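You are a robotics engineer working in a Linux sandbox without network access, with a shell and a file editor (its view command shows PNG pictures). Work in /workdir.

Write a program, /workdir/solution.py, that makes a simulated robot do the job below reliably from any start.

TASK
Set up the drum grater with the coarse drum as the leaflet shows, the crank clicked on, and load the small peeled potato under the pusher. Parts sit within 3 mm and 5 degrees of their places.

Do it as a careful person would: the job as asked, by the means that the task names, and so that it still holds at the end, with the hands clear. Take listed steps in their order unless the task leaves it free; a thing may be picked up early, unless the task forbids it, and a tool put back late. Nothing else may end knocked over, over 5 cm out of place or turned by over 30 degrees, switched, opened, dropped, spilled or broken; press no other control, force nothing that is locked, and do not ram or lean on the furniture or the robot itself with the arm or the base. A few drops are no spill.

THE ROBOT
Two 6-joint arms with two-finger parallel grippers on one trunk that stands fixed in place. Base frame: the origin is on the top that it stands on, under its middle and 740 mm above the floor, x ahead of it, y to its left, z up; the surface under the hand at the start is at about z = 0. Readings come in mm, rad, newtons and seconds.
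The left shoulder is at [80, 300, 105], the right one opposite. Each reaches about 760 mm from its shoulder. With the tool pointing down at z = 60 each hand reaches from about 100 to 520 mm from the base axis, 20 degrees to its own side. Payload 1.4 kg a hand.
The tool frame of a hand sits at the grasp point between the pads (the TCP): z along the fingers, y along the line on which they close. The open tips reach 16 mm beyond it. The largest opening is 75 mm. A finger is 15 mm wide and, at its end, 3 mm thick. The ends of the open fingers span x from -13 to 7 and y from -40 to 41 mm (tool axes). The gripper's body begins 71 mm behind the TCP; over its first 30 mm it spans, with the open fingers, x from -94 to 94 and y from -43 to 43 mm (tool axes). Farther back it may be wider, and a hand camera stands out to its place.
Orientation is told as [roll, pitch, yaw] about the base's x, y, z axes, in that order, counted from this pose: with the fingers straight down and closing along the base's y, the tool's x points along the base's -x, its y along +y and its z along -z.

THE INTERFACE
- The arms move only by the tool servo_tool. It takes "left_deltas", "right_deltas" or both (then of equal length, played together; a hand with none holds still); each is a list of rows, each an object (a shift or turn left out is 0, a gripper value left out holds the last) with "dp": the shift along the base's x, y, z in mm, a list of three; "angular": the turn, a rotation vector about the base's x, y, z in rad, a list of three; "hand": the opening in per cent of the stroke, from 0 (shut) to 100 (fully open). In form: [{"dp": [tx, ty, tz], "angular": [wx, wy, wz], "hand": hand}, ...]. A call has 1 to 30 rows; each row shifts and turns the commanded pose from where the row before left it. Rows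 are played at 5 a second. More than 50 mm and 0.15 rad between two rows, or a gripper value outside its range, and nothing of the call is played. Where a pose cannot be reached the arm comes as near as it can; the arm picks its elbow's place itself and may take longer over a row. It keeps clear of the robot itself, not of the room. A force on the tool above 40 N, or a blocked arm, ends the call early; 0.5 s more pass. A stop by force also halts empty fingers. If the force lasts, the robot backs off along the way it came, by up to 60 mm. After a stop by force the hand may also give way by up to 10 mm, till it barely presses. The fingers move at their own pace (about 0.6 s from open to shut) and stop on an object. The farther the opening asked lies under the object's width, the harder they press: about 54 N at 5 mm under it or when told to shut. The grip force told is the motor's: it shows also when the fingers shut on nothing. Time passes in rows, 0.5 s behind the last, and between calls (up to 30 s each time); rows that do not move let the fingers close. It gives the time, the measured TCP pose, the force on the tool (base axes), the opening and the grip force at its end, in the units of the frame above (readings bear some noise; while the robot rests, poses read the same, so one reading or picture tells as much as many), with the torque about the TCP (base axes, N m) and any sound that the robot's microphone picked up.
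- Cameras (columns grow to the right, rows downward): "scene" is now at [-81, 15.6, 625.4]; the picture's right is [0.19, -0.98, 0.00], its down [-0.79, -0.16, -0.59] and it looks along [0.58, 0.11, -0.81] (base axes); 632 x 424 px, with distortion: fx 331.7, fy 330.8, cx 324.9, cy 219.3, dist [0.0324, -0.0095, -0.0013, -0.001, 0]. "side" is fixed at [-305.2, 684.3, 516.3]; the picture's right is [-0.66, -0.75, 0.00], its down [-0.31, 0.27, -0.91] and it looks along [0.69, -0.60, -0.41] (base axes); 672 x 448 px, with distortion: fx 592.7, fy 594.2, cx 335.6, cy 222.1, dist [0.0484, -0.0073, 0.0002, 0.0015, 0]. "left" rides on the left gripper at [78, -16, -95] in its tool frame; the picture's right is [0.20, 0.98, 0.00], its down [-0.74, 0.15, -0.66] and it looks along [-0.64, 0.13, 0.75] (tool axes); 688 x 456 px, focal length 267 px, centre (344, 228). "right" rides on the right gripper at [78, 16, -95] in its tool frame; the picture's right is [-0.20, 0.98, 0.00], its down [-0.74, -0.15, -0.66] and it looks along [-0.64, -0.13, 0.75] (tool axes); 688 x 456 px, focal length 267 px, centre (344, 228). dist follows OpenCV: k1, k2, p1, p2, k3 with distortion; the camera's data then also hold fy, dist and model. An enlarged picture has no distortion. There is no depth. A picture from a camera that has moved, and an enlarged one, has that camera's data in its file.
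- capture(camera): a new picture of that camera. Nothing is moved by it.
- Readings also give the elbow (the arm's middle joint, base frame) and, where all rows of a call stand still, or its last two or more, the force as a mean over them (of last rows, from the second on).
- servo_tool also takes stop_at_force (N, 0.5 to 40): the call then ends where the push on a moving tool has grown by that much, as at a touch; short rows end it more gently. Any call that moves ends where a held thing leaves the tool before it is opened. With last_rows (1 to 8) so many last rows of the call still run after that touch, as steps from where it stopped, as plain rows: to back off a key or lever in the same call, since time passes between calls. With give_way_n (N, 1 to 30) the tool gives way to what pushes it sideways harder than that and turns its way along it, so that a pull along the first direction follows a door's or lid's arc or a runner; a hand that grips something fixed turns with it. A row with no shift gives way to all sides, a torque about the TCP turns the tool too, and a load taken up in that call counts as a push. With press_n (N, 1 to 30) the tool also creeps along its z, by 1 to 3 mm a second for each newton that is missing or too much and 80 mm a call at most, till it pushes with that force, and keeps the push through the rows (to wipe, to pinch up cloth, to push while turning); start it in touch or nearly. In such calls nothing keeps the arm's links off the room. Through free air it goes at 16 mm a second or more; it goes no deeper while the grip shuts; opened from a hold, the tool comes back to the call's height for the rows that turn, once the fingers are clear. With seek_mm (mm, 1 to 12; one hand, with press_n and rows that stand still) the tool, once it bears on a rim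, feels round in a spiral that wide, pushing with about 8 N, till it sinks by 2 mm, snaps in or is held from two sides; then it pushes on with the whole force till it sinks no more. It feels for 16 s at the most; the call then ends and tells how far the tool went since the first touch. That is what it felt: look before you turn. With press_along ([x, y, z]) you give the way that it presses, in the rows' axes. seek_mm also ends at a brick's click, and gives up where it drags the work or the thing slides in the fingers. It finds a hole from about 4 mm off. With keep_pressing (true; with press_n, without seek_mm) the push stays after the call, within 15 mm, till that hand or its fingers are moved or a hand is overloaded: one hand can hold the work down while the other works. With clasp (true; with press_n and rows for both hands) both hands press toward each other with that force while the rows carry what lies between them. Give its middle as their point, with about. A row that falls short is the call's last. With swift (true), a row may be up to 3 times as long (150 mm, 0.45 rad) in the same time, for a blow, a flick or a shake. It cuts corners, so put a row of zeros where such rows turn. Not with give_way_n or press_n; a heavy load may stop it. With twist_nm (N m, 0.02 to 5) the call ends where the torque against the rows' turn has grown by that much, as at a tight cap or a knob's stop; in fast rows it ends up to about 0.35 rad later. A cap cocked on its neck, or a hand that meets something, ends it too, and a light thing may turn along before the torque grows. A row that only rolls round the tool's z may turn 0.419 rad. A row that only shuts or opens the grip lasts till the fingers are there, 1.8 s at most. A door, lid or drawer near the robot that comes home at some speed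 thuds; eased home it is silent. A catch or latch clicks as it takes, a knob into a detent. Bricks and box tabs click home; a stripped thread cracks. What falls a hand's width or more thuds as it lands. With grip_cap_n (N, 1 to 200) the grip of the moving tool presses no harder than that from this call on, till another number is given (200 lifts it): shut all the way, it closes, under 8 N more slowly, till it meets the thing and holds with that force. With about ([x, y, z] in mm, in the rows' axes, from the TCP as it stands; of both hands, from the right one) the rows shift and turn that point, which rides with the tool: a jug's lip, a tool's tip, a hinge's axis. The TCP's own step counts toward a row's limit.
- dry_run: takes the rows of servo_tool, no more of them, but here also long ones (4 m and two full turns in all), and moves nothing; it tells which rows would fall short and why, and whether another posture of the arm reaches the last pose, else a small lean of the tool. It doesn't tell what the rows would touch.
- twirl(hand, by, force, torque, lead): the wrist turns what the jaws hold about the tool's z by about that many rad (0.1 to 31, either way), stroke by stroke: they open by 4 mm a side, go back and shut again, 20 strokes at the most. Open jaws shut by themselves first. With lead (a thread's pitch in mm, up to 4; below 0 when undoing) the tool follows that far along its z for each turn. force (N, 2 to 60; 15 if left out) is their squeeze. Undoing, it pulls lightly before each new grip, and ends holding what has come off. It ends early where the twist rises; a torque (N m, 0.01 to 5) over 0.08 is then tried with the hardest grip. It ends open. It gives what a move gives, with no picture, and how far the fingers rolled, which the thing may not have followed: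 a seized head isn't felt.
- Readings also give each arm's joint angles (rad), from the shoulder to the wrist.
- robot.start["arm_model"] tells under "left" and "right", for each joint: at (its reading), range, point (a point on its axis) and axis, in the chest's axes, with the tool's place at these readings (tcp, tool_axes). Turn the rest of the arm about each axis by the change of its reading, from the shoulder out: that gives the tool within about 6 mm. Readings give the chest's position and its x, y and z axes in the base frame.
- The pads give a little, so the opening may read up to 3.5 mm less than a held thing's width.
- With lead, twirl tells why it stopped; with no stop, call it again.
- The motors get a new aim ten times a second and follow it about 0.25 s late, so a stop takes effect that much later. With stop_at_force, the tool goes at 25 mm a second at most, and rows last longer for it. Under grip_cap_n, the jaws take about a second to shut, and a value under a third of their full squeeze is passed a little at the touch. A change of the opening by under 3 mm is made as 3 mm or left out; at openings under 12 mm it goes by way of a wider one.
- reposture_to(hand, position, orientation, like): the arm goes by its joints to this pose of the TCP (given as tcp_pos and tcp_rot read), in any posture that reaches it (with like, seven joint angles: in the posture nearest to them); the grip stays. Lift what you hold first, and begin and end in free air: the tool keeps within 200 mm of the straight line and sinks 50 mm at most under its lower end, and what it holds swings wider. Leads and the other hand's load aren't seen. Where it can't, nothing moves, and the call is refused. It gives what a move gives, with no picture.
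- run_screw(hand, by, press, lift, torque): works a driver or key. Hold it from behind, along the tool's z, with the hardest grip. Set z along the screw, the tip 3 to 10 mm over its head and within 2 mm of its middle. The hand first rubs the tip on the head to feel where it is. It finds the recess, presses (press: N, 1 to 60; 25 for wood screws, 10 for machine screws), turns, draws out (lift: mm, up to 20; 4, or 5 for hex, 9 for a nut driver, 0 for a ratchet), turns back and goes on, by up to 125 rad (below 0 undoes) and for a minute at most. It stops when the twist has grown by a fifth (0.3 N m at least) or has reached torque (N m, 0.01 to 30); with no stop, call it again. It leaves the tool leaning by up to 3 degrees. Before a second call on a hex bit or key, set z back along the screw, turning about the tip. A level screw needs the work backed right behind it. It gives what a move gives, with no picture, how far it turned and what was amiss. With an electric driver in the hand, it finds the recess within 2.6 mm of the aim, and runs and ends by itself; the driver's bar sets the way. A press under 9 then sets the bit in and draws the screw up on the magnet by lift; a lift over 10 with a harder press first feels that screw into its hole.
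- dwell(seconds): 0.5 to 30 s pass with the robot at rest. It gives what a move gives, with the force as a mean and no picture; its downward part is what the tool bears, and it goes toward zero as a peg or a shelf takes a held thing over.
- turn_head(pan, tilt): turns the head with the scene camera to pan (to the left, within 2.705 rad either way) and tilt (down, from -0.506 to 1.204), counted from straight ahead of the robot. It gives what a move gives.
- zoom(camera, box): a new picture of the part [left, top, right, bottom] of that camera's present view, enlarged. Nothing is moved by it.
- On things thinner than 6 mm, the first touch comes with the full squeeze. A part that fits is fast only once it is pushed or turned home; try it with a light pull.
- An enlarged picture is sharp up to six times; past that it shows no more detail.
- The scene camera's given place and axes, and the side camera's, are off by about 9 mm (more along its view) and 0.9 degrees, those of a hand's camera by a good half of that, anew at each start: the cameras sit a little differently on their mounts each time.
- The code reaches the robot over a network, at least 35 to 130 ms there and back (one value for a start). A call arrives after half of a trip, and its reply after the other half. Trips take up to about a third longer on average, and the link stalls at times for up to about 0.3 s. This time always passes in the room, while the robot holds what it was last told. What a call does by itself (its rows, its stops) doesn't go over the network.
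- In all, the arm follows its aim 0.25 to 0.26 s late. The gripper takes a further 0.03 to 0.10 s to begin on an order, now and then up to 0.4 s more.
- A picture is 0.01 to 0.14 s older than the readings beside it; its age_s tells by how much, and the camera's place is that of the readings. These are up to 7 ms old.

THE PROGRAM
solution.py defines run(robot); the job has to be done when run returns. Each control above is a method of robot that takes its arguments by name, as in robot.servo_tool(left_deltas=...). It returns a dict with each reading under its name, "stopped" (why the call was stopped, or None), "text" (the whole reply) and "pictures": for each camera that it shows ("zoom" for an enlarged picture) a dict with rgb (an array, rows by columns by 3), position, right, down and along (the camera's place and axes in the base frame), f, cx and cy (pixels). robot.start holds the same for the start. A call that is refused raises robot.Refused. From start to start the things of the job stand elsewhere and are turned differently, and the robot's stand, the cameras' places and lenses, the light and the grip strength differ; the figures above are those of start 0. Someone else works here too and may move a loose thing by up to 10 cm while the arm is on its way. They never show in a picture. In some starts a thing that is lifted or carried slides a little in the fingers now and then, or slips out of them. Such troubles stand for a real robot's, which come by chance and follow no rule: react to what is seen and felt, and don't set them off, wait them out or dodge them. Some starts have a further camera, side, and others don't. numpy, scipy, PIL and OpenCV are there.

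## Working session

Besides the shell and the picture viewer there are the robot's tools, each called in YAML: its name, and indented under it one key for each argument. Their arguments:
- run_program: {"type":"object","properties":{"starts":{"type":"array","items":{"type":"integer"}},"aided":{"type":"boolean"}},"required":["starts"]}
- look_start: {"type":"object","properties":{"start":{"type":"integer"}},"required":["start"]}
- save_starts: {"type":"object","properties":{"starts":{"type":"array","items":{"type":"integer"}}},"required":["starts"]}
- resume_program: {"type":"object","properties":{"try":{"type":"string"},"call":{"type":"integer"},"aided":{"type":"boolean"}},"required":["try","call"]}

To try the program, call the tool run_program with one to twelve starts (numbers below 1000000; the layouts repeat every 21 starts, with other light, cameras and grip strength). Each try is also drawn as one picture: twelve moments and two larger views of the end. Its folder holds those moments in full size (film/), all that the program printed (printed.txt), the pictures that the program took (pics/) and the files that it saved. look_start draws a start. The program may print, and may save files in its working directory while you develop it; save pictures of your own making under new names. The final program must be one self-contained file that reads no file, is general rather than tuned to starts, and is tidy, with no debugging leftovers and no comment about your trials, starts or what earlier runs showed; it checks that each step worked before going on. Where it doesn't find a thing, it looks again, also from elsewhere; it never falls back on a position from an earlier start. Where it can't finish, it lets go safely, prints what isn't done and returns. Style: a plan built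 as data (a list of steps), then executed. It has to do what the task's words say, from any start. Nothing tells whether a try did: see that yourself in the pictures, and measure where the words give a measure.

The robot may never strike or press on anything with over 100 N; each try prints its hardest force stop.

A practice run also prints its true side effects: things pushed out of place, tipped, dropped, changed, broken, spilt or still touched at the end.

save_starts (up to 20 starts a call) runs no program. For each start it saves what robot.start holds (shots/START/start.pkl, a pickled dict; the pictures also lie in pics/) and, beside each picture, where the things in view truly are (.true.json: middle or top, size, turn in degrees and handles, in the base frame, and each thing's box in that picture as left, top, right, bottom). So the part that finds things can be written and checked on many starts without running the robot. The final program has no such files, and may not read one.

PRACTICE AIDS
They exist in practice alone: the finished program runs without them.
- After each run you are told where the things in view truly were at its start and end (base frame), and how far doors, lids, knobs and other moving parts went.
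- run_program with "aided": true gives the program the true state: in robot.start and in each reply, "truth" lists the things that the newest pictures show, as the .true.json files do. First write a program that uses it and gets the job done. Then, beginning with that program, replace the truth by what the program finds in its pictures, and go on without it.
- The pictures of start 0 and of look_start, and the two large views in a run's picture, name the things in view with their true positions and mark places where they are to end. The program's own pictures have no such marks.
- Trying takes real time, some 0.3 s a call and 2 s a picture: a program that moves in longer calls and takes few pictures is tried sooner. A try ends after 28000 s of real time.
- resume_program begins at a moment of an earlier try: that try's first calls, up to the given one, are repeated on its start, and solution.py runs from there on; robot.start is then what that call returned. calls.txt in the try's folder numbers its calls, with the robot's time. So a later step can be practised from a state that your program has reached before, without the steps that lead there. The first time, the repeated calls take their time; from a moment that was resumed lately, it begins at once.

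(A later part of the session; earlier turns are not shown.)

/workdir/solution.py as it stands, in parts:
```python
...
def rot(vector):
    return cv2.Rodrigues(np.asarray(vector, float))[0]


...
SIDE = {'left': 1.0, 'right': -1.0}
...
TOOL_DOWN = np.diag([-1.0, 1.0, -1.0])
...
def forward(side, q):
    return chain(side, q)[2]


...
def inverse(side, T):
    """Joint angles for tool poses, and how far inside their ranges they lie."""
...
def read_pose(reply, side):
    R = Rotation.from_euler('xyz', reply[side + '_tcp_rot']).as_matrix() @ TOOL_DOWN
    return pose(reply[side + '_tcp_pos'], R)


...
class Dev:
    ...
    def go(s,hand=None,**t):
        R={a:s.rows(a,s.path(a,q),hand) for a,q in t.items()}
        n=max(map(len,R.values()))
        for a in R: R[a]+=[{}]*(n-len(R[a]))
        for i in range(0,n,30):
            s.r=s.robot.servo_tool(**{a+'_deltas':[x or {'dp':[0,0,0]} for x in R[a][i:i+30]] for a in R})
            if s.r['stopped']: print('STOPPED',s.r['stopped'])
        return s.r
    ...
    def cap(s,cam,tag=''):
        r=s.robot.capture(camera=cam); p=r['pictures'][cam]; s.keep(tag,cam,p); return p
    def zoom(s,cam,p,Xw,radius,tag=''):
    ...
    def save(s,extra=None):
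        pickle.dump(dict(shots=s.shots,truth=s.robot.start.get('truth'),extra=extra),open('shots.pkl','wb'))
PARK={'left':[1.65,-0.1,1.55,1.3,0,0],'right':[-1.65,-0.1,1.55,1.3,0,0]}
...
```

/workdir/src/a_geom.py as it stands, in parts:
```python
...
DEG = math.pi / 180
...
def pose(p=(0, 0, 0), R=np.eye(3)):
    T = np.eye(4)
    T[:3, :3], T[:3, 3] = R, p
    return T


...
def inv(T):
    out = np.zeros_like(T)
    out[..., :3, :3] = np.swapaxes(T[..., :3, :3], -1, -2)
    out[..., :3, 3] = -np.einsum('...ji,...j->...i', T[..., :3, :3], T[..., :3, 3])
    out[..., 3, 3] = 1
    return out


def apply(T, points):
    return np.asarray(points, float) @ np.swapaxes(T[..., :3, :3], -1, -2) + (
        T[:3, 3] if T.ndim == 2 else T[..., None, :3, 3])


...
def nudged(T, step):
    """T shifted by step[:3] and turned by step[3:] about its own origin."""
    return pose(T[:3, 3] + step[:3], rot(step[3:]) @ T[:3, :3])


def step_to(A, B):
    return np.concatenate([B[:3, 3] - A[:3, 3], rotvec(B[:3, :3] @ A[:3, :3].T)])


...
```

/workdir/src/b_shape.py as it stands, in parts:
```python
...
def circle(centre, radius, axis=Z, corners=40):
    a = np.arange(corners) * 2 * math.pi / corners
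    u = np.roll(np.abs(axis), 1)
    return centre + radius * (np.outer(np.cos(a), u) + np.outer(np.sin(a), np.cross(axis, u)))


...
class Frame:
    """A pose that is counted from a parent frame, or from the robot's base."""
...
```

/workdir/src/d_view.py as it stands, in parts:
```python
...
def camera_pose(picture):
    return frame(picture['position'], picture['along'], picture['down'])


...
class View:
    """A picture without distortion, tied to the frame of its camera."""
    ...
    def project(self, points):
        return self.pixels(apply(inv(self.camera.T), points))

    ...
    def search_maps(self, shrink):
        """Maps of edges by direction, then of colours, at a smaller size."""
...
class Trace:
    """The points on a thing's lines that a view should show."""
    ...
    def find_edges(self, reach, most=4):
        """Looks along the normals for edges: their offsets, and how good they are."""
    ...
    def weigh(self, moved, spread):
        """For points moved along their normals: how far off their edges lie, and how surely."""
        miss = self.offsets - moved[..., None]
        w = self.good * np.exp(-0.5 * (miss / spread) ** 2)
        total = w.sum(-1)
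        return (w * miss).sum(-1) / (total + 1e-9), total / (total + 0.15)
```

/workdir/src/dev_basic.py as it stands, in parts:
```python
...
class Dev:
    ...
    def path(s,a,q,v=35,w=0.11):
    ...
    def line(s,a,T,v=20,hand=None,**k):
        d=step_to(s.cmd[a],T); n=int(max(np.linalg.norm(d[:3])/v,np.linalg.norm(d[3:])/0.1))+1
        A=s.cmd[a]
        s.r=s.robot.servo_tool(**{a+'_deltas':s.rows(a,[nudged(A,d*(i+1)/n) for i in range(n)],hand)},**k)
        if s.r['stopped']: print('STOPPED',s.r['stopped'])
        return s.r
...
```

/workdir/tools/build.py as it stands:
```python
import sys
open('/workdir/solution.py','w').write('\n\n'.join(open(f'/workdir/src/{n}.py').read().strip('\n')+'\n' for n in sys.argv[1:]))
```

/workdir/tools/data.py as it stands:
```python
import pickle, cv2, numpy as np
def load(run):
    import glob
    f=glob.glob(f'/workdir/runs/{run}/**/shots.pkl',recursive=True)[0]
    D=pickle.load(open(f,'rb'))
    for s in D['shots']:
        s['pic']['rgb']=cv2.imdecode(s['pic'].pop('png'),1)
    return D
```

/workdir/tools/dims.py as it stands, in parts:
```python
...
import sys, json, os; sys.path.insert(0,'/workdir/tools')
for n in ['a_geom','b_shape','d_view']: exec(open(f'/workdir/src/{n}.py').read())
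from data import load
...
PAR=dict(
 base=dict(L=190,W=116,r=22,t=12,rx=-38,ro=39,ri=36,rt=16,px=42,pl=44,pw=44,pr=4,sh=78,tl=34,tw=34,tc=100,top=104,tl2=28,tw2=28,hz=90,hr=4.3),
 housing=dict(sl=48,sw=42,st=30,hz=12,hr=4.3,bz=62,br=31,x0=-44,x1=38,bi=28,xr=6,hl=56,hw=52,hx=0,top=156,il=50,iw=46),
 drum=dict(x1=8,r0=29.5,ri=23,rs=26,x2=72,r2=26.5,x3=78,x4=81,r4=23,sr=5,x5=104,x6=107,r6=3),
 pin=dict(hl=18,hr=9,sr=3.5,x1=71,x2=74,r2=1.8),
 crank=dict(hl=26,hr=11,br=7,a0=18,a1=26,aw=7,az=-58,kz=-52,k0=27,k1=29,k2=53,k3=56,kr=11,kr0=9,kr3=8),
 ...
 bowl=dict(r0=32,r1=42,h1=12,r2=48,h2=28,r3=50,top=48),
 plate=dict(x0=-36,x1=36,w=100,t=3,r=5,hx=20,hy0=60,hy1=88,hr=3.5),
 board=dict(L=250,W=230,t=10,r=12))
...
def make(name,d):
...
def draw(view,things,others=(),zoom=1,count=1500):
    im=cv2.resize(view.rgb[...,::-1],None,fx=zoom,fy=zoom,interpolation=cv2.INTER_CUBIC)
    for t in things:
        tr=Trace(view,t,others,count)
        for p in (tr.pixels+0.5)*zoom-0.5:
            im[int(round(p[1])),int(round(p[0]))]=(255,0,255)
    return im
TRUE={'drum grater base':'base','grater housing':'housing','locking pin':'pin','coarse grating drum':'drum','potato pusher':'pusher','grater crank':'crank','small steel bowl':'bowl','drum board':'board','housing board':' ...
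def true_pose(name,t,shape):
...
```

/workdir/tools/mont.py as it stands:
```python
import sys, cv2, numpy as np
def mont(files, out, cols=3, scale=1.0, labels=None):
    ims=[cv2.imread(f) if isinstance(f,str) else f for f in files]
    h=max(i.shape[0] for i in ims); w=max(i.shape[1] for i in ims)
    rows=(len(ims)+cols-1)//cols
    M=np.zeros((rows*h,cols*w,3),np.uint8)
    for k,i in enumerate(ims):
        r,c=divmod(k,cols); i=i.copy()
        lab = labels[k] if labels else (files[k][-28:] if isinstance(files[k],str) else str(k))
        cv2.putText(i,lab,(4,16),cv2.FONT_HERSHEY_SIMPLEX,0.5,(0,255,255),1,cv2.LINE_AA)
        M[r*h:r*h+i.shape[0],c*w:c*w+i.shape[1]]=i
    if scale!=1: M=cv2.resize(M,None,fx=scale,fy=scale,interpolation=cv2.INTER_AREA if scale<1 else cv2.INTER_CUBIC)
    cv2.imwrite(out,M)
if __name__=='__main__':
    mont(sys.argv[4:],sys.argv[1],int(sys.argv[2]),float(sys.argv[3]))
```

View /workdir/view/a.png

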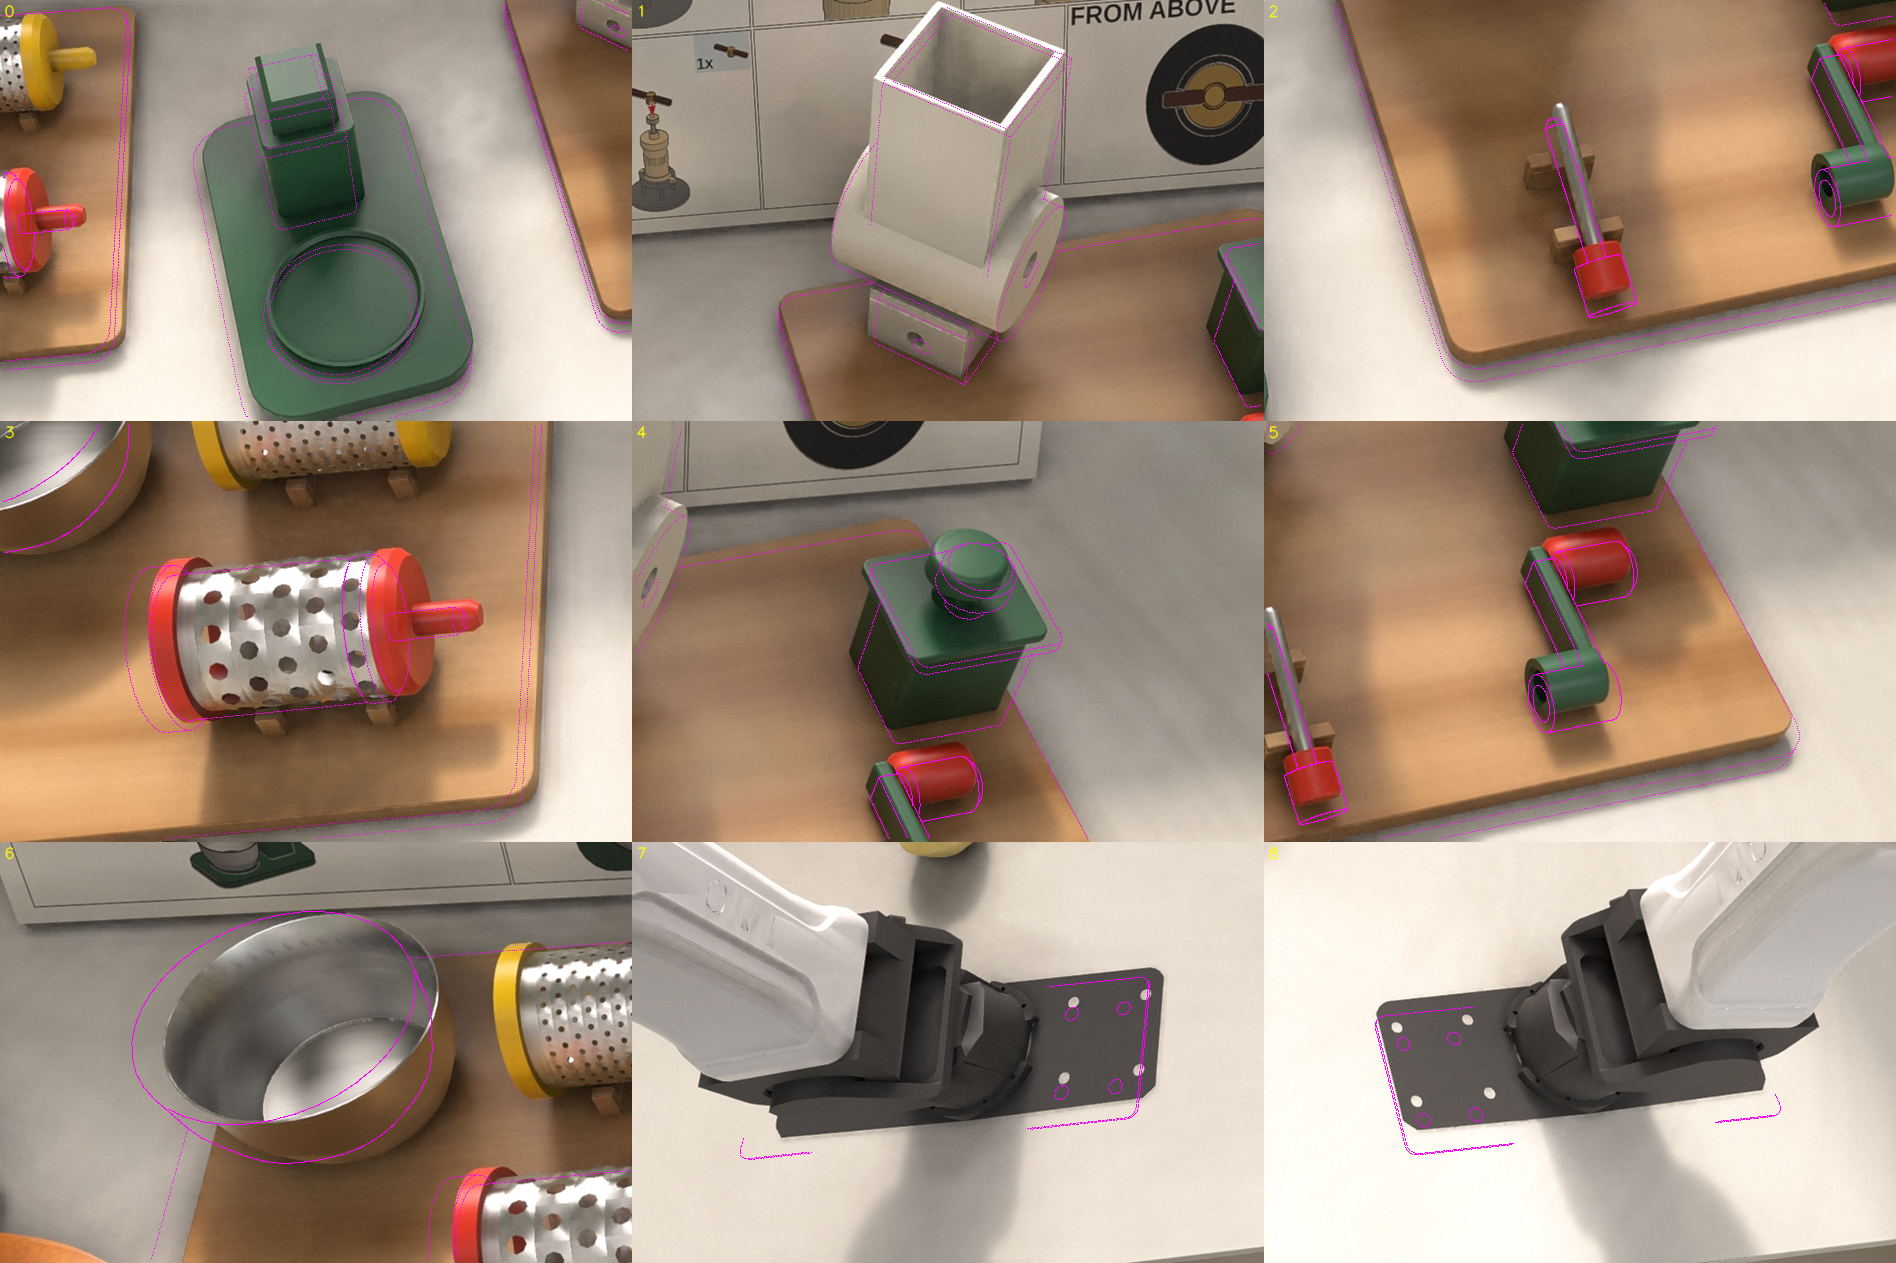

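```bash
cd /workdir && cat > src/e_fit.py <<'EOF'
def slack(mm, degrees):
    """How far a pose may be off: standard deviations along and about three axes."""
    return np.diag(np.concatenate([np.broadcast_to(mm, 3), np.broadcast_to(degrees, 3) * DEG]))


def level_slack(mm, degrees):
    return slack((mm, mm, 0), (0, 0, degrees))


def match_template(maps, layers, pixels, weights, low, span):
    """Sums the maps under a set of points for every shift from low to low + span."""
    total = np.zeros(span[::-1], np.float32)
    height, width = maps[0].shape
    for layer, (x, y), weight in zip(layers, (np.rint(pixels).astype(int) + low).tolist(), weights):
        x0, y0, x1, y1 = max(x, 0), max(y, 0), min(x + span[0], width), min(y + span[1], height)
        if x0 < x1 and y0 < y1:
            total[y0 - y:y1 - y, x0 - x:x1 - x] += weight * maps[layer][y0:y1, x0:x1]
    return total


def template(trace, shrink):
    """Points to match for a trace: (index in the trace, layer, offset in pixels, weight)."""
    index = np.arange(len(trace))
    direction = np.arctan2(trace.normal[:, 1], trace.normal[:, 0]) / math.pi * DIRECTIONS
    tinted = index[trace.outline & (trace.colour != COLOURS.index('steel'))][::2]
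    return (np.concatenate([index, tinted]),
            np.concatenate([np.rint(direction).astype(int) % DIRECTIONS, DIRECTIONS + trace.colour[tinted]]),
            np.concatenate([0 * trace.normal, -(1.5 + shrink) * trace.normal[tinted]]),
            np.concatenate([np.full(len(index), 1 / len(index)), np.full(len(tinted), 0.4 / max(len(tinted), 1))]))


class Fit:
    """Moves frames, each within its slack, till the things' lines lie on the pictures' edges."""

    def __init__(self, slacks, scenery):
        self.scenery, self.free, count = scenery, {}, 0
        for f, S in slacks.items():
            S = S[:, np.abs(S).sum(0) > 0]
            self.free[f] = f.local, S, slice(count, count + S.shape[1])
            count += S.shape[1]
        self.u, self.information = np.zeros(count), np.eye(count)
        self.pairs, self.support = [], {}

    def set(self, u):
        self.u = u
        for f, (start, S, part) in self.free.items():
            f.local = nudged(start, S @ u[part])

    def motion(self, points, thing, observer):
        """How points on a thing move against an observer, by the unknowns."""
        out = np.zeros((len(points), 3, len(self.u)))
        for sign, lineage in ((1, thing.lineage()), (-1, observer.lineage())):
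            for f in lineage:
                if f in self.free:
                    _, S, part = self.free[f]
                    R = f.parent.T[:3, :3] if f.parent else np.eye(3)
                    swing = np.cross((R @ S[3:]).T, (points - f.T[:3, 3])[:, None])
                    out[:, :, part] += sign * (R @ S[:3] + swing.transpose(0, 2, 1))
        return out

    def flow(self, trace):
        """How a trace's pixels move by the unknowns."""
        camera = trace.view.camera
        points = apply(trace.thing.T, trace.own)
        local = apply(inv(camera.T), points)
        moves = camera.T[:3, :3].T @ self.motion(points, trace.thing, camera)
        return trace.scale[:, None, None] * (moves[:, :2] - (local[:, :2] / local[:, 2:])[..., None] * moves[:, 2:])

    def doubt(self, thing, observer, own_points):
        """The standard deviation, in mm, of the worst known of these points of a thing."""
        moves = self.motion(apply(thing.T, own_points), thing, observer)
        return math.sqrt(np.linalg.eigvalsh(moves @ np.linalg.inv(self.information) @ moves.transpose(0, 2, 1)).max())

    def scan(self, trace, most=3):
        """The best few coarse matches of a trace within what is still unknown."""
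        root = np.linalg.cholesky(np.linalg.inv(self.information))
        flow = self.flow(trace) @ root
        drift = flow.mean(0)
        spread = drift @ drift.T + np.eye(2)
        to_shift = drift.T @ np.linalg.inv(spread)
        bend = ((flow - drift) @ (np.eye(len(self.u)) - to_shift @ drift)).reshape(-1, len(self.u))
        _, size, modes = np.linalg.svd(bend, full_matrices=False)
        size, modes = size[:4] / math.sqrt(len(trace)), modes[:4]
        window = np.minimum(3 * np.sqrt(np.diag(spread)), 260)
        if window.max() < 5 and size[0] < 1.5:
            return [self.u]
        shrink = int(np.clip(max(window.max() / 28, size[0] / 2.5), 1, max(1, np.ptp(trace.pixels, axis=0).max() / 36)))
        step = 1.3 * shrink / np.maximum(size, 1e-3)
        while np.prod(2 * np.floor(2.6 / step) + 1) > 140:
            step *= 1.15
        reach = np.ceil(window / shrink).astype(int)
        shifts = shrink * np.stack(np.meshgrid(*(np.arange(-r, r + 1) for r in reach)), -1)
        far = np.einsum('...i,ij,...j', shifts, np.linalg.inv(spread), shifts)
        index, layers, offsets, weights = template(trace, shrink)
        found = []
        for amounts in itertools.product(*(np.arange(-(2.6 // s), 2.6 // s + 1) * s for s in step)):
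            if np.linalg.norm(amounts) < 3:
                v = modes.T @ amounts
                pixels = ((trace.pixels + flow @ v)[index] + offsets + 0.5) / shrink - 0.5
                score = match_template(trace.view.search_maps(shrink), layers, pixels, weights, -reach, 2 * reach + 1)
                score = score - 0.008 * (far + v @ v)
                for _ in range(2):
                    at = np.unravel_index(score.argmax(), score.shape)
                    found.append((score[at], v + to_shift @ shifts[at]))
                    score = np.where(np.abs(shifts - shifts[at]).max(-1) < 3 * shrink, -1, score)
        chosen = []
        for _, v in sorted(found, key=lambda item: -item[0]):
            if all(np.sqrt(((flow @ (v - w)) ** 2).sum(1).mean()) > 2.5 * shrink for w in chosen):
                chosen.append(v)
                if len(chosen) == most:
                    break
        return [self.u + root @ v for v in chosen]

    def polish(self, pairs, mean, information, spreads, count=300):
        """Settles on the nearest edges; gives the information after it and each pair's support."""
        total, support = information, {}
        for spread in spreads:
            terms = []
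            for view, thing in pairs:
                trace = Trace(view, thing, self.scenery, count)
                support[view, thing] = 0.0
                if len(trace) >= 8:
                    trace.find_edges(int(2.5 * spread + 2))
                    rows = np.einsum('ni,nij->nj', trace.normal, self.flow(trace))
                    worth = min(1, 40 / len(trace)) / (0.3 ** 2 + (0.1 * trace.scale) ** 2)
                    terms.append((trace, rows, worth))
            step = np.zeros(len(self.u))
            for width in spread * np.array([1, 1, 1, 0.8, 0.8, 0.65, 0.65]):
                total, pull = information.copy(), information @ (mean - self.u - step)
                for trace, rows, worth in terms:
                    miss, sure = trace.weigh(rows @ step, width)
                    weighted = rows.T * (sure * worth / max(1, width))
                    total += weighted @ rows
                    pull += weighted @ miss
                step = step + np.linalg.solve(total, pull)
            self.set(self.u + step)
            for trace, rows, _ in terms:
                near = np.exp(-0.5 * ((trace.offsets - (rows @ step)[:, None]) / np.maximum(0.9, 0.3 * trace.scale[:, None])) ** 2)
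                support[trace.view, trace.thing] = float((trace.good * near).max(1).mean())
        return total, support

    def lock(self, view, thing, needed=0.3):
        """Finds a thing in a view, and keeps the match if enough of its lines are there."""
        trace = Trace(view, thing, self.scenery, 110)
        if len(trace) < 14:
            return False
        mean, results = self.u, []
        for start in self.scan(trace):
            self.set(start)
            information, support = self.polish([(view, thing)], mean, self.information, (4, 2, 1.2), 200)
            off = self.u - mean
            results.append((support[view, thing] - 0.004 * off @ self.information @ off, self.u, information))
        score, u, information = max(results, key=lambda result: result[0])
        self.support[view, thing] = score
        self.set(u if score >= needed else mean)
        if score >= needed:
            self.information = information
            self.pairs.append((view, thing))
        return score >= needed

    def finish(self):
        """Settles all matches together."""
        count = len(self.u)
        self.information, support = self.polish(self.pairs, np.zeros(count), np.eye(count), (1.6, 1.0), 500)
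        self.support.update(support)
EOF
cd tools && sed -i "s/for n in \['a_geom','b_shape','d_view'\]/for n in ['a_geom','b_shape','d_view','e_fit']/; s/plate=dict(x0=-36,x1=36,w=100,t=3,r=5,hx=20,hy0=60,hy1=88,hr=3.5)/plate=dict(x0=-36,x1=36,w=100,t=2,r=5,hx=20,hy0=55,hy1=95,hr=2.8)/; s/x1=8,r0=29.5/x1=7,r0=29.5/" dims.py && cat > ba.py <<'EOF'
from dims import *
import time, pickle, scipy.sparse as sp, scipy.sparse.linalg as spl
KEY={v:k for k,v in TRUE.items()}
def setup(run,SH):
    D=load(run); th={}
    for n,t in D['extra'].items():
        if n in TRUE:
            T=true_pose(n,t,SH[TRUE[n]])
            if T is not None: th[n]=Frame(TRUE[n],T,SH[TRUE[n]])
    for y in(300,-300): th[f'p{y}']=Frame('plate',pose([60,y,0]),SH['plate'])
    cams={}; views=[]; white={}
    for s in D['shots']:
        T=camera_pose(s['pic']); key=(s['cam'].split('_')[0],tuple(np.round(T[:3,3]/3)) if s['cam'][:4] in('left','righ') else 0)
        c=cams.setdefault(key,Frame(key[0],T))
        v=View(c,s['pic'],white.get(key)); white.setdefault(key,v.white); v.tag=s['tag']
        if 'zoom' in s['cam']: views.append(v)
    return th,cams,views
def slacks(th,cams):
    S={c:(slack(6,0.7) if c.name in('scene','side') else slack(5,3)) for c in cams.values()}
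    for n,t in th.items():
        if t.name in('base','board'): S[t]=level_slack(0.35,0.3)
        elif t.name in('housing','pusher','bowl'): S[t]=slack((0.35,0.35,0.05),(0,0,0.3))
        elif t.name!='plate': S[t]=slack(0.4,0.5)
    return S
def targets(v,th):
    L=[t for n,t in th.items() if n==v.tag or (v.tag=='plate' and t.name=='plate')]
    return L+[t for t in th.values() if t.name=='board']
if __name__=='__main__':
    runs=sys.argv[1].split(','); SH={k:make(k,v) for k,v in PAR.items()}
    R=[]
    for run in runs:
        th,cams,views=setup(run,SH); fit=Fit(slacks(th,cams),list(th.values()))
        t0=time.time()
        for v in views:
            for t in targets(v,th):
                if t.name=='plate' and not os.path.exists('par.json'): continue
                fit.lock(v,t,0.2)
        fit.finish()
        for v in views:
            for t in targets(v,th):
                if t.name=='plate' and (v,t) not in fit.pairs and v.camera.name=='scene': fit.pairs.append((v,t))
        print(run,round(time.time()-t0,1),' '.join(f"{v.camera.name[:2]}:{t.name}:{s:.2f}" for (v,t),s in fit.support.items() if t.name!='board'))
        R.append((th,cams,views,fit))
    FIX={'base':'L W top','housing':'top','pin':'x2 hr','drum':'x6 r0','crank':'k3 hr','pusher':'top fl fw','bowl':'','plate':'','board':'L W t'}
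    names=[(k,p) for k in PAR for p in PAR[k] if p not in FIX[k].split()]; idx={n:i for i,n in enumerate(names)}
    P0={n:PAR[n[0]][n[1]] for n in names}
    for spread in eval(sys.argv[2]):
        SH={k:make(k,v) for k,v in PAR.items()}
        dS={(k,p):(make(k,{**PAR[k],p:PAR[k][p]+0.01}).edges-SH[k].edges)/0.01 for k,p in names}
        n=len(names)+sum(len(r[3].u) for r in R); terms=[]; o=len(names); u0=np.zeros(n)
        for th,cams,views,fit in R:
            for t in th.values(): t.shape=SH[t.name]
            for v,t in fit.pairs:
                tr=Trace(v,t,fit.scenery,500)
                if len(tr)<8: continue
                tr.find_edges(int(2.5*spread+2))
                rows=np.zeros((len(tr),n)); rows[:,o:o+len(fit.u)]=np.einsum('ni,nij->nj',tr.normal,fit.flow(tr))
                for (k,p),d in dS.items():
                    if k==t.name:
                        dd=d[tr.edge,0]+tr.t[:,None]*(d[tr.edge,1]-d[tr.edge,0])
                        rows[:,idx[k,p]]=((v.project(apply(t.T,tr.own+0.01*dd))-tr.pixels)*tr.normal).sum(1)/0.01
                terms.append((tr,sp.csr_matrix(rows),min(1,100/len(tr))/(0.3**2+(0.1*tr.scale)**2)*(0.3 if t.name=='board' else 1)))
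            u0[o:o+len(fit.u)]=fit.u; o+=len(fit.u)
        info=np.ones(n); info[:len(names)]=1/3.0**2
        u0[:len(names)]=[PAR[k][p]-P0[k,p] for k,p in names]
        step=np.zeros(n)
        for it in range(8):
            H=np.diag(info); g=-info*(u0+step)
            for tr,rows,w in terms:
                miss,sure=tr.weigh(rows@step,spread)
                W=rows.T.multiply(sure*w/max(1,spread)); H=H+(W@rows).toarray(); g=g+W@miss
            step=step+np.linalg.solve(H,g)
        for (k,p),i in idx.items(): PAR[k][p]=float(PAR[k][p]+step[i])
        o=len(names)
        for th,cams,views,fit in R: fit.set(fit.u+step[o:o+len(fit.u)]); o+=len(fit.u)
    sd=np.sqrt(np.diag(np.linalg.inv(H)))
    for k in PAR: print(k,' '.join(f"{p}={v:.2f}"+('?' if (k,p) in idx and sd[idx[k,p]]>0.3 else '') for p,v in PAR[k].items()))
    json.dump(PAR,open('par_new.json','w'))
    SH={k:make(k,v) for k,v in PAR.items()}; out=[]
    for run,(th,cams,views,fit) in zip(runs,R):
        for t in th.values(): t.shape=SH[t.name]
        for v in views:
            if v.tag!='small peeled potato': out.append((run,v.camera.name,v.tag,draw(v,[t for t in th.values()],th.values(),2,1100),v.rgb))
        print(run,[ (c.name,np.round(step_to(fit.free[c][0],c.local)*[1,1,1,57.3,57.3,57.3],1).tolist()) for c in cams.values()][:2])
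    pickle.dump(out,open('/tmp/ba_out.pkl','wb'))
EOF
cat > show.py <<'EOF'
import pickle,sys; from mont import *
O=pickle.load(open('/tmp/ba_out.pkl','rb'))
L=[o for o in O if eval(sys.argv[1],dict(run=o[0],cam=o[1],tag=o[2]))][:int(sys.argv[4]) if len(sys.argv)>4 else 9]
mont([o[3] for o in L],'/workdir/view/a.png',int(sys.argv[2]),float(sys.argv[3]),[o[0]+o[1] for o in L])
EOF
time python3 ba.py 007_start0,007_start8,007_start6,007_start10 "[6,5,4,4,3,3,2,2,1.5,1.2,1]" && python3 show.py "run=='007_start0' and cam=='scene'" 3 0.52
```

```text
007_start0 2.1 sc:base:0.51 sc:housing:0.43 sc:pin:0.52 sc:drum:0.44 sc:pusher:0.09 sc:crank:0.32 sc:bowl:0.51 si:base:0.20 si:housing:0.05 si:pin:0.56 si:drum:0.34 si:pusher:0.18 si:crank:0.40 si:bowl:0.02
007_start8 1.9 sc:base:0.54 sc:pin:0.58 sc:drum:0.06 sc:crank:0.44 sc:bowl:0.62 si:base:0.28 si:pin:0.60 si:drum:0.05 si:crank:0.53 si:bowl:-0.12
007_start6 1.2 sc:base:0.54 sc:pin:0.50 sc:drum:0.45 sc:pusher:0.32 sc:crank:0.40 sc:bowl:0.56 si:base:0.44 si:pin:0.30 si:drum:0.31 si:pusher:0.18 si:crank:0.02 si:bowl:0.02
007_start10 2.8 sc:base:0.56 sc:housing:0.49 sc:pin:0.02 sc:drum:0.54 sc:pusher:0.19 sc:crank:0.11 sc:bowl:0.01 si:base:0.43 si:housing:0.39 si:pin:0.16 si:drum:0.12 si:pusher:0.05 si:crank:0.12 si:bowl:-0.17
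base L=190.00 W=116.00 r=24.80 t=13.65 rx=-36.34 ro=36.97 ri=36.98 rt=15.83 px=44.97 pl=49.72 pw=47.50 pr=4.90 sh=79.86 tl=35.85 tw=33.79 tc=99.49 top=104.00 tl2=30.55 tw2=28.32 hz=91.96 hr=4.29
housing sl=49.83 sw=47.54 st=33.16 hz=12.20 hr=4.29 bz=61.98 br=31.71 x0=-42.33 x1=40.08 bi=31.49 xr=6.60 hl=58.25 hw=53.84 hx=-0.08 top=156.00 il=58.46 iw=54.05
drum x1=8.19 r0=29.50 ri=23.84 rs=26.34 x2=74.02 r2=26.36 x3=84.18 x4=80.12 r4=27.01 sr=5.79 x5=106.61 x6=107.00 r6=3.87?
pin hl=17.87 hr=9.00 sr=-3.01 x1=73.62 x2=74.00 r2=1.80?
crank hl=23.28 hr=11.00 br=7.74 a0=18.15 a1=18.23 aw=6.83 az=-57.25 kz=-52.15 k0=27.00? k1=22.57 k2=54.49 k3=56.00 kr=10.66 kr0=9.00? kr3=8.00?
pusher bl=47.14 bw=44.90 br=1.36? f0=47.07 f1=50.02 fl=58.00 fw=54.00 fr=5.63 sr=8.53 k0=63.88 k1=73.19 top=74.00 kr=14.42 kr2=13.93
bowl r0=32.38? r1=43.86 h1=15.12? r2=39.74? h2=5.45? r3=49.80 top=47.78
plate x0=-35.38 x1=34.27 w=99.41 t=0.65 r=8.86 hx=19.99 hy0=49.91 hy1=96.26 hr=3.09
board L=250.00 W=230.00 t=10.00 r=9.76
007_start0 [('scene', [-11.0, 0.3, 10.4, 0.4, 0.1, -0.3]), ('side', [-3.2, -0.1, 0.3, -0.1, -0.1, -0.1])]
007_start8 [('scene', [-3.6, 2.2, 0.6, 0.5, 0.7, -0.1]), ('side', [2.1, 3.3, 3.4, -0.2, 0.1, -0.0])]
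007_start6 [('scene', [-2.6, -4.5, 6.8, 0.4, 0.2, -0.5]), ('side', [-0.1, 0.7, 3.1, 0.3, -0.1, 0.0])]
007_start10 [('scene', [0.7, -0.1, -2.1, -0.6, -0.2, -0.2]), ('side', [-3.0, -0.7, 0.2, -0.1, 0.3, -0.1])]
real	0m22.039s
user	0m20.855s
sys	0m2.564s
```

View /workdir/view/a.png

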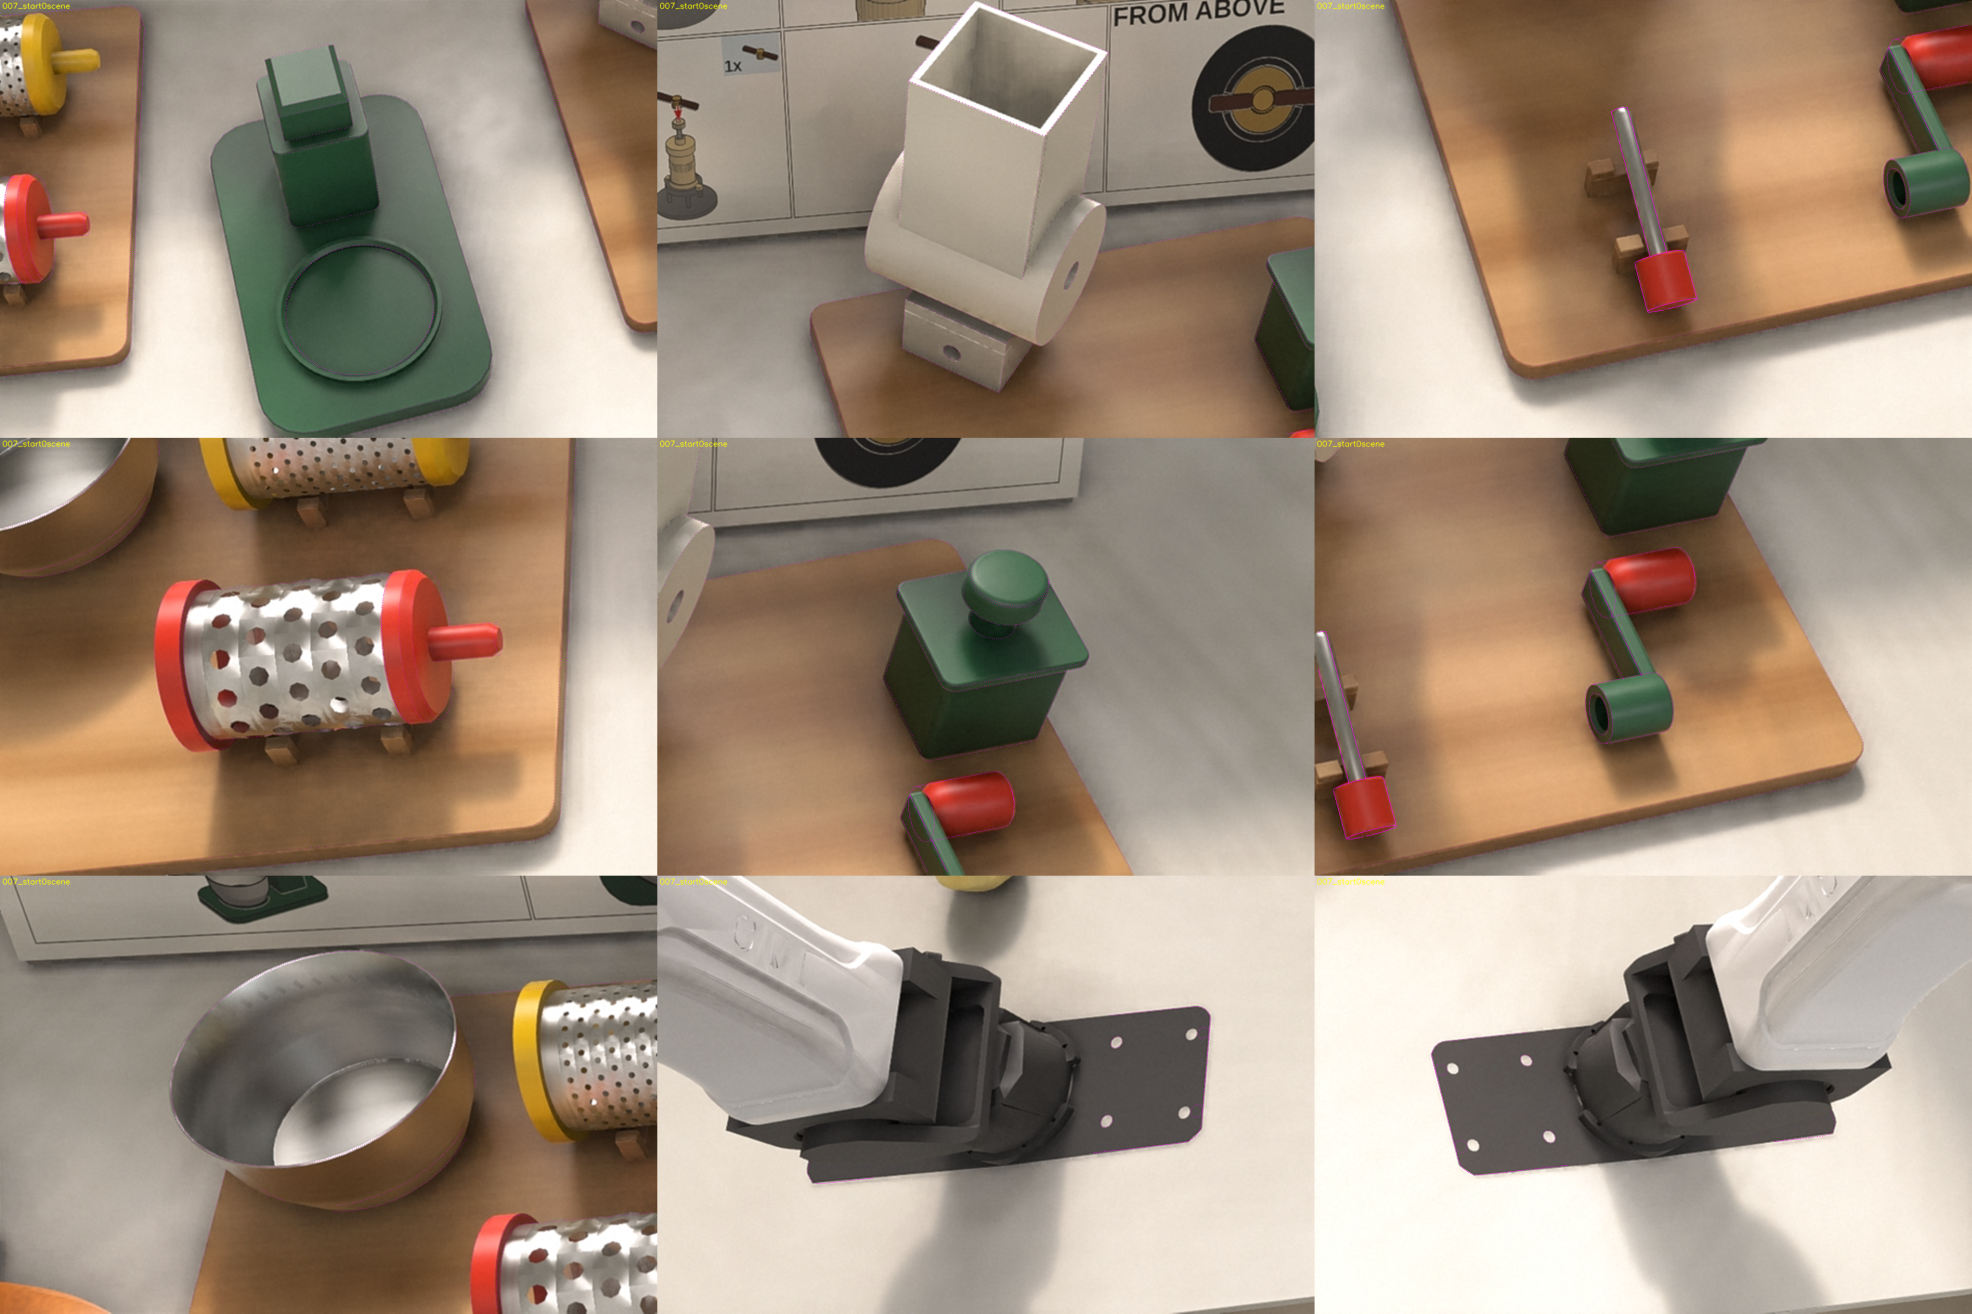

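```bash
cd /workdir
cat > src/dev_e2.py <<'EOF'
def tool(p,az,tilt,roll=0):
    R=rot(Z*az)@rot(-Y*tilt)@TOOL_DOWN@rot(Z*roll)
    return pose(p,R)
def run(robot):
    s=Dev(robot)
    T={t['name']:t for t in robot.start['truth']}
    q={a:inverse(a,s.cmd[a])[0] for a in SIDE}
    s.go(**{a:[q[a][0],-0.1,1.55,1.3,0,0] for a in SIDE})
    s.go(**PARK)
    s.r=robot.turn_head(pan=-0.1,tilt=0.95)
    for t in s.r['truth']: T[t['name']]=t
    p=s.cap('scene','all')
    for o in (100,60,30,0):
        s.r=robot.servo_tool(left_deltas=[{'hand':o}]+[{}]*4,right_deltas=[{'hand':o}]+[{}]*4)
        for a in SIDE: s.cap(a,'fingers')
    s.r=robot.servo_tool(left_deltas=[{'hand':100}]+[{}]*4,right_deltas=[{'hand':100}]+[{}]*4)
    s.go(right=[0.0,-0.3,1.55,0.8,0,0])
    for qq in ([0.9,-0.2,1.7,0.4,0.6,0],[0.9,-0.2,1.7,0.4,0.6,1.57],[0.9,-0.2,1.7,0.4,0.6,-1.57],[0.6,-0.2,1.7,0.4,1.2,2.0],[0.9,-0.3,1.55,1.2,0.0,0]):
        s.go(right=qq); print(s.r['right_tcp_pos'])
        c=apply(read_pose(s.r,'right'),[-10,0,-90])
        for cam in ('scene','side'):
            p=s.cap(cam,'grip'); s.zoom(cam,p,c,130,'grip')
        s.cap('right','wide')
    s.save(T)
EOF
python3 tools/build.py a_geom dev_basic dev_e2 && python3 - <<'EOF'
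from solution import *
for qq in ([0.0,-0.3,1.55,0.8,0,0],[0.9,-0.2,1.7,0.4,0.6,0],[0.9,-0.2,1.7,0.4,0.6,1.57],[0.9,-0.2,1.7,0.4,0.6,-1.57],[0.6,-0.2,1.7,0.4,1.2,2.0],[0.9,-0.3,1.55,1.2,0.0,0]):
    print(forward('right',qq)[:3,3].round(),forward('right',qq)[:3,2].round(2))
EOF
```

```text
[ 409. -300.  342.] [ 0.89  0.   -0.46]
[231.  67. 331.] [ 0.04  0.96 -0.27]
[197.  82. 381.] [ 0.04  0.96 -0.27]
[283.  74. 365.] [ 0.04  0.96 -0.27]
[216.  12. 427.] [-0.24  0.96 -0.12]
[231. -85. 278.] [ 0.4   0.5  -0.77]
```

run_program:
  starts: [1]
  aided: true

```text
start 1: the program ran to its end; ended at 57 s after 50 calls; force stops 0; side effects: none; picture: runs/008_start1/film.png
truly, at the start (base frame, mm): drum grater base middle [211.0, -136.0, 52.0], turned -21.0 degrees; small steel bowl middle [356.0, 196.0, 35.0], turned -90.0 degrees; grater housing middle [375.0, -325.0, 88.0], turned -78.0 degrees; locking pin middle [231.0, -310.0, 31.0], turned -88.0 degrees; coarse grating drum middle [253.0, 66.0, 41.0], turned 90.0 degrees; small peeled potato middle [173.0, 69.0, 23.0], turned -172.0 degrees; potato pusher middle [354.0, -474.0, 47.0], turned -118.0 degrees; grater crank middle [244.0, -433.0, 21.0], turned -2.0 degrees; orange napkin middle [274.0, 369.0, 17.0], its own corners [[375.0, 437.0, 1.0], [328.0, 362.0, 1.0], [208.0, 280.0, 1.0], [163.0, 383.0, 1.0]], 28% lying open; drum grater leaflet middle [549.0, 140.0, 133.0], turned -89.0 degrees; drum board middle [308.0, 124.0, 12.0], turned -90.0 degrees; fine grating drum middle [358.0, 66.0, 41.0], turned 90.0 degrees; housing board middle [300.0, -376.0, 13.0], turned -92.0 degrees
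truly, at the end (base frame, mm): drum grater base middle [211.0, -136.0, 52.0], turned -21.0 degrees; small steel bowl middle [356.0, 196.0, 35.0], turned -90.0 degrees; grater housing middle [375.0, -325.0, 88.0], turned -78.0 degrees; locking pin middle [231.0, -310.0, 31.0], turned -88.0 degrees; coarse grating drum middle [253.0, 66.0, 41.0], turned 90.0 degrees; small peeled potato middle [173.0, 69.0, 23.0], turned -172.0 degrees; potato pusher middle [354.0, -474.0, 47.0], turned -118.0 degrees; grater crank middle [244.0, -433.0, 21.0], turned -2.0 degrees; fine grating drum middle [358.0, 66.0, 41.0], turned 90.0 degrees; drum board middle [308.0, 124.0, 12.0], turned -90.0 degrees; orange napkin middle [274.0, 369.0, 17.0], its own corners [[375.0, 437.0, 1.0], [328.0, 362.0, 1.0], [208.0, 280.0, 1.0], [163.0, 383.0, 1.0]], 28% lying open; housing board middle [300.0, -376.0, 13.0], turned -92.0 degrees; drum grater leaflet middle [549.0, 140.0, 133.0], turned -89.0 degrees; sev press leaflet middle [557.0, -323.0, 133.0], turned -90.0 degrees
[232.6, 62.2, 337.3]
[197.8, 79.0, 383.1]
[283.4, 70.1, 367.3]
[214.8, 13.2, 424.2]
[232.1, -79.9, 272.0]
```

```bash
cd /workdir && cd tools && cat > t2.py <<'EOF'
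from dims import *
D=load('008_start1')
ims=[]
def grid(im,v,T):
    # draw tool-frame reference: rectangles in xz plane (y=0) every 50 mm and axis
    def L(a,b,c):
        p=v.project(apply(T,np.array([a,b],float))); cv2.line(im,tuple(p[0].astype(int)),tuple(p[1].astype(int)),c,1,cv2.LINE_AA)
    for z in (0,-50,-100,-150,-200): L([-100,0,z],[100,0,z],(0,255,255))
    for x in (-100,-50,0,50,100): L([x,0,16],[x,0,-200],(0,255,255) if x else (0,0,255))
    L([0,-40,0],[0,40,0],(0,255,0)); L([0,-50,-71],[0,50,-71],(0,255,0))
    p=v.project(apply(T,np.array([[78,16,-95.]])))[0]; cv2.circle(im,tuple(p.astype(int)),4,(255,0,255),-1)
for s in D['shots']:
    if s['tag']=='grip' and 'zoom' in s['cam']:
        v=View(Frame('c',camera_pose(s['pic'])),s['pic']); im=(255*(v.rgb[...,::-1]/255.)**0.6).astype(np.uint8).copy()
        grid(im,v,read_pose(s['read'],'right')); ims.append(im)
print(len(ims))
mont(ims[:9],'/workdir/view/a.png',3,0.95)
F=[s['pic']['rgb'][...,::-1] for s in D['shots'] if s['tag']=='fingers']
print([(s['cam'],s['read'][s['cam']+'_opening']) for s in D['shots'] if s['tag']=='fingers'])
mont([(255*(F[i]/255.)**0.7).astype(np.uint8) for i in(0,1,5,7)],'/workdir/view/b.png',2,1.2)
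EOF
python3 t2.py
```

```text
10
[('left', 74.9), ('right', 74.9), ('left', 45.1), ('right', 45.1), ('left', 23.0), ('right', 23.0), ('left', 0.0), ('right', 0.0)]
```

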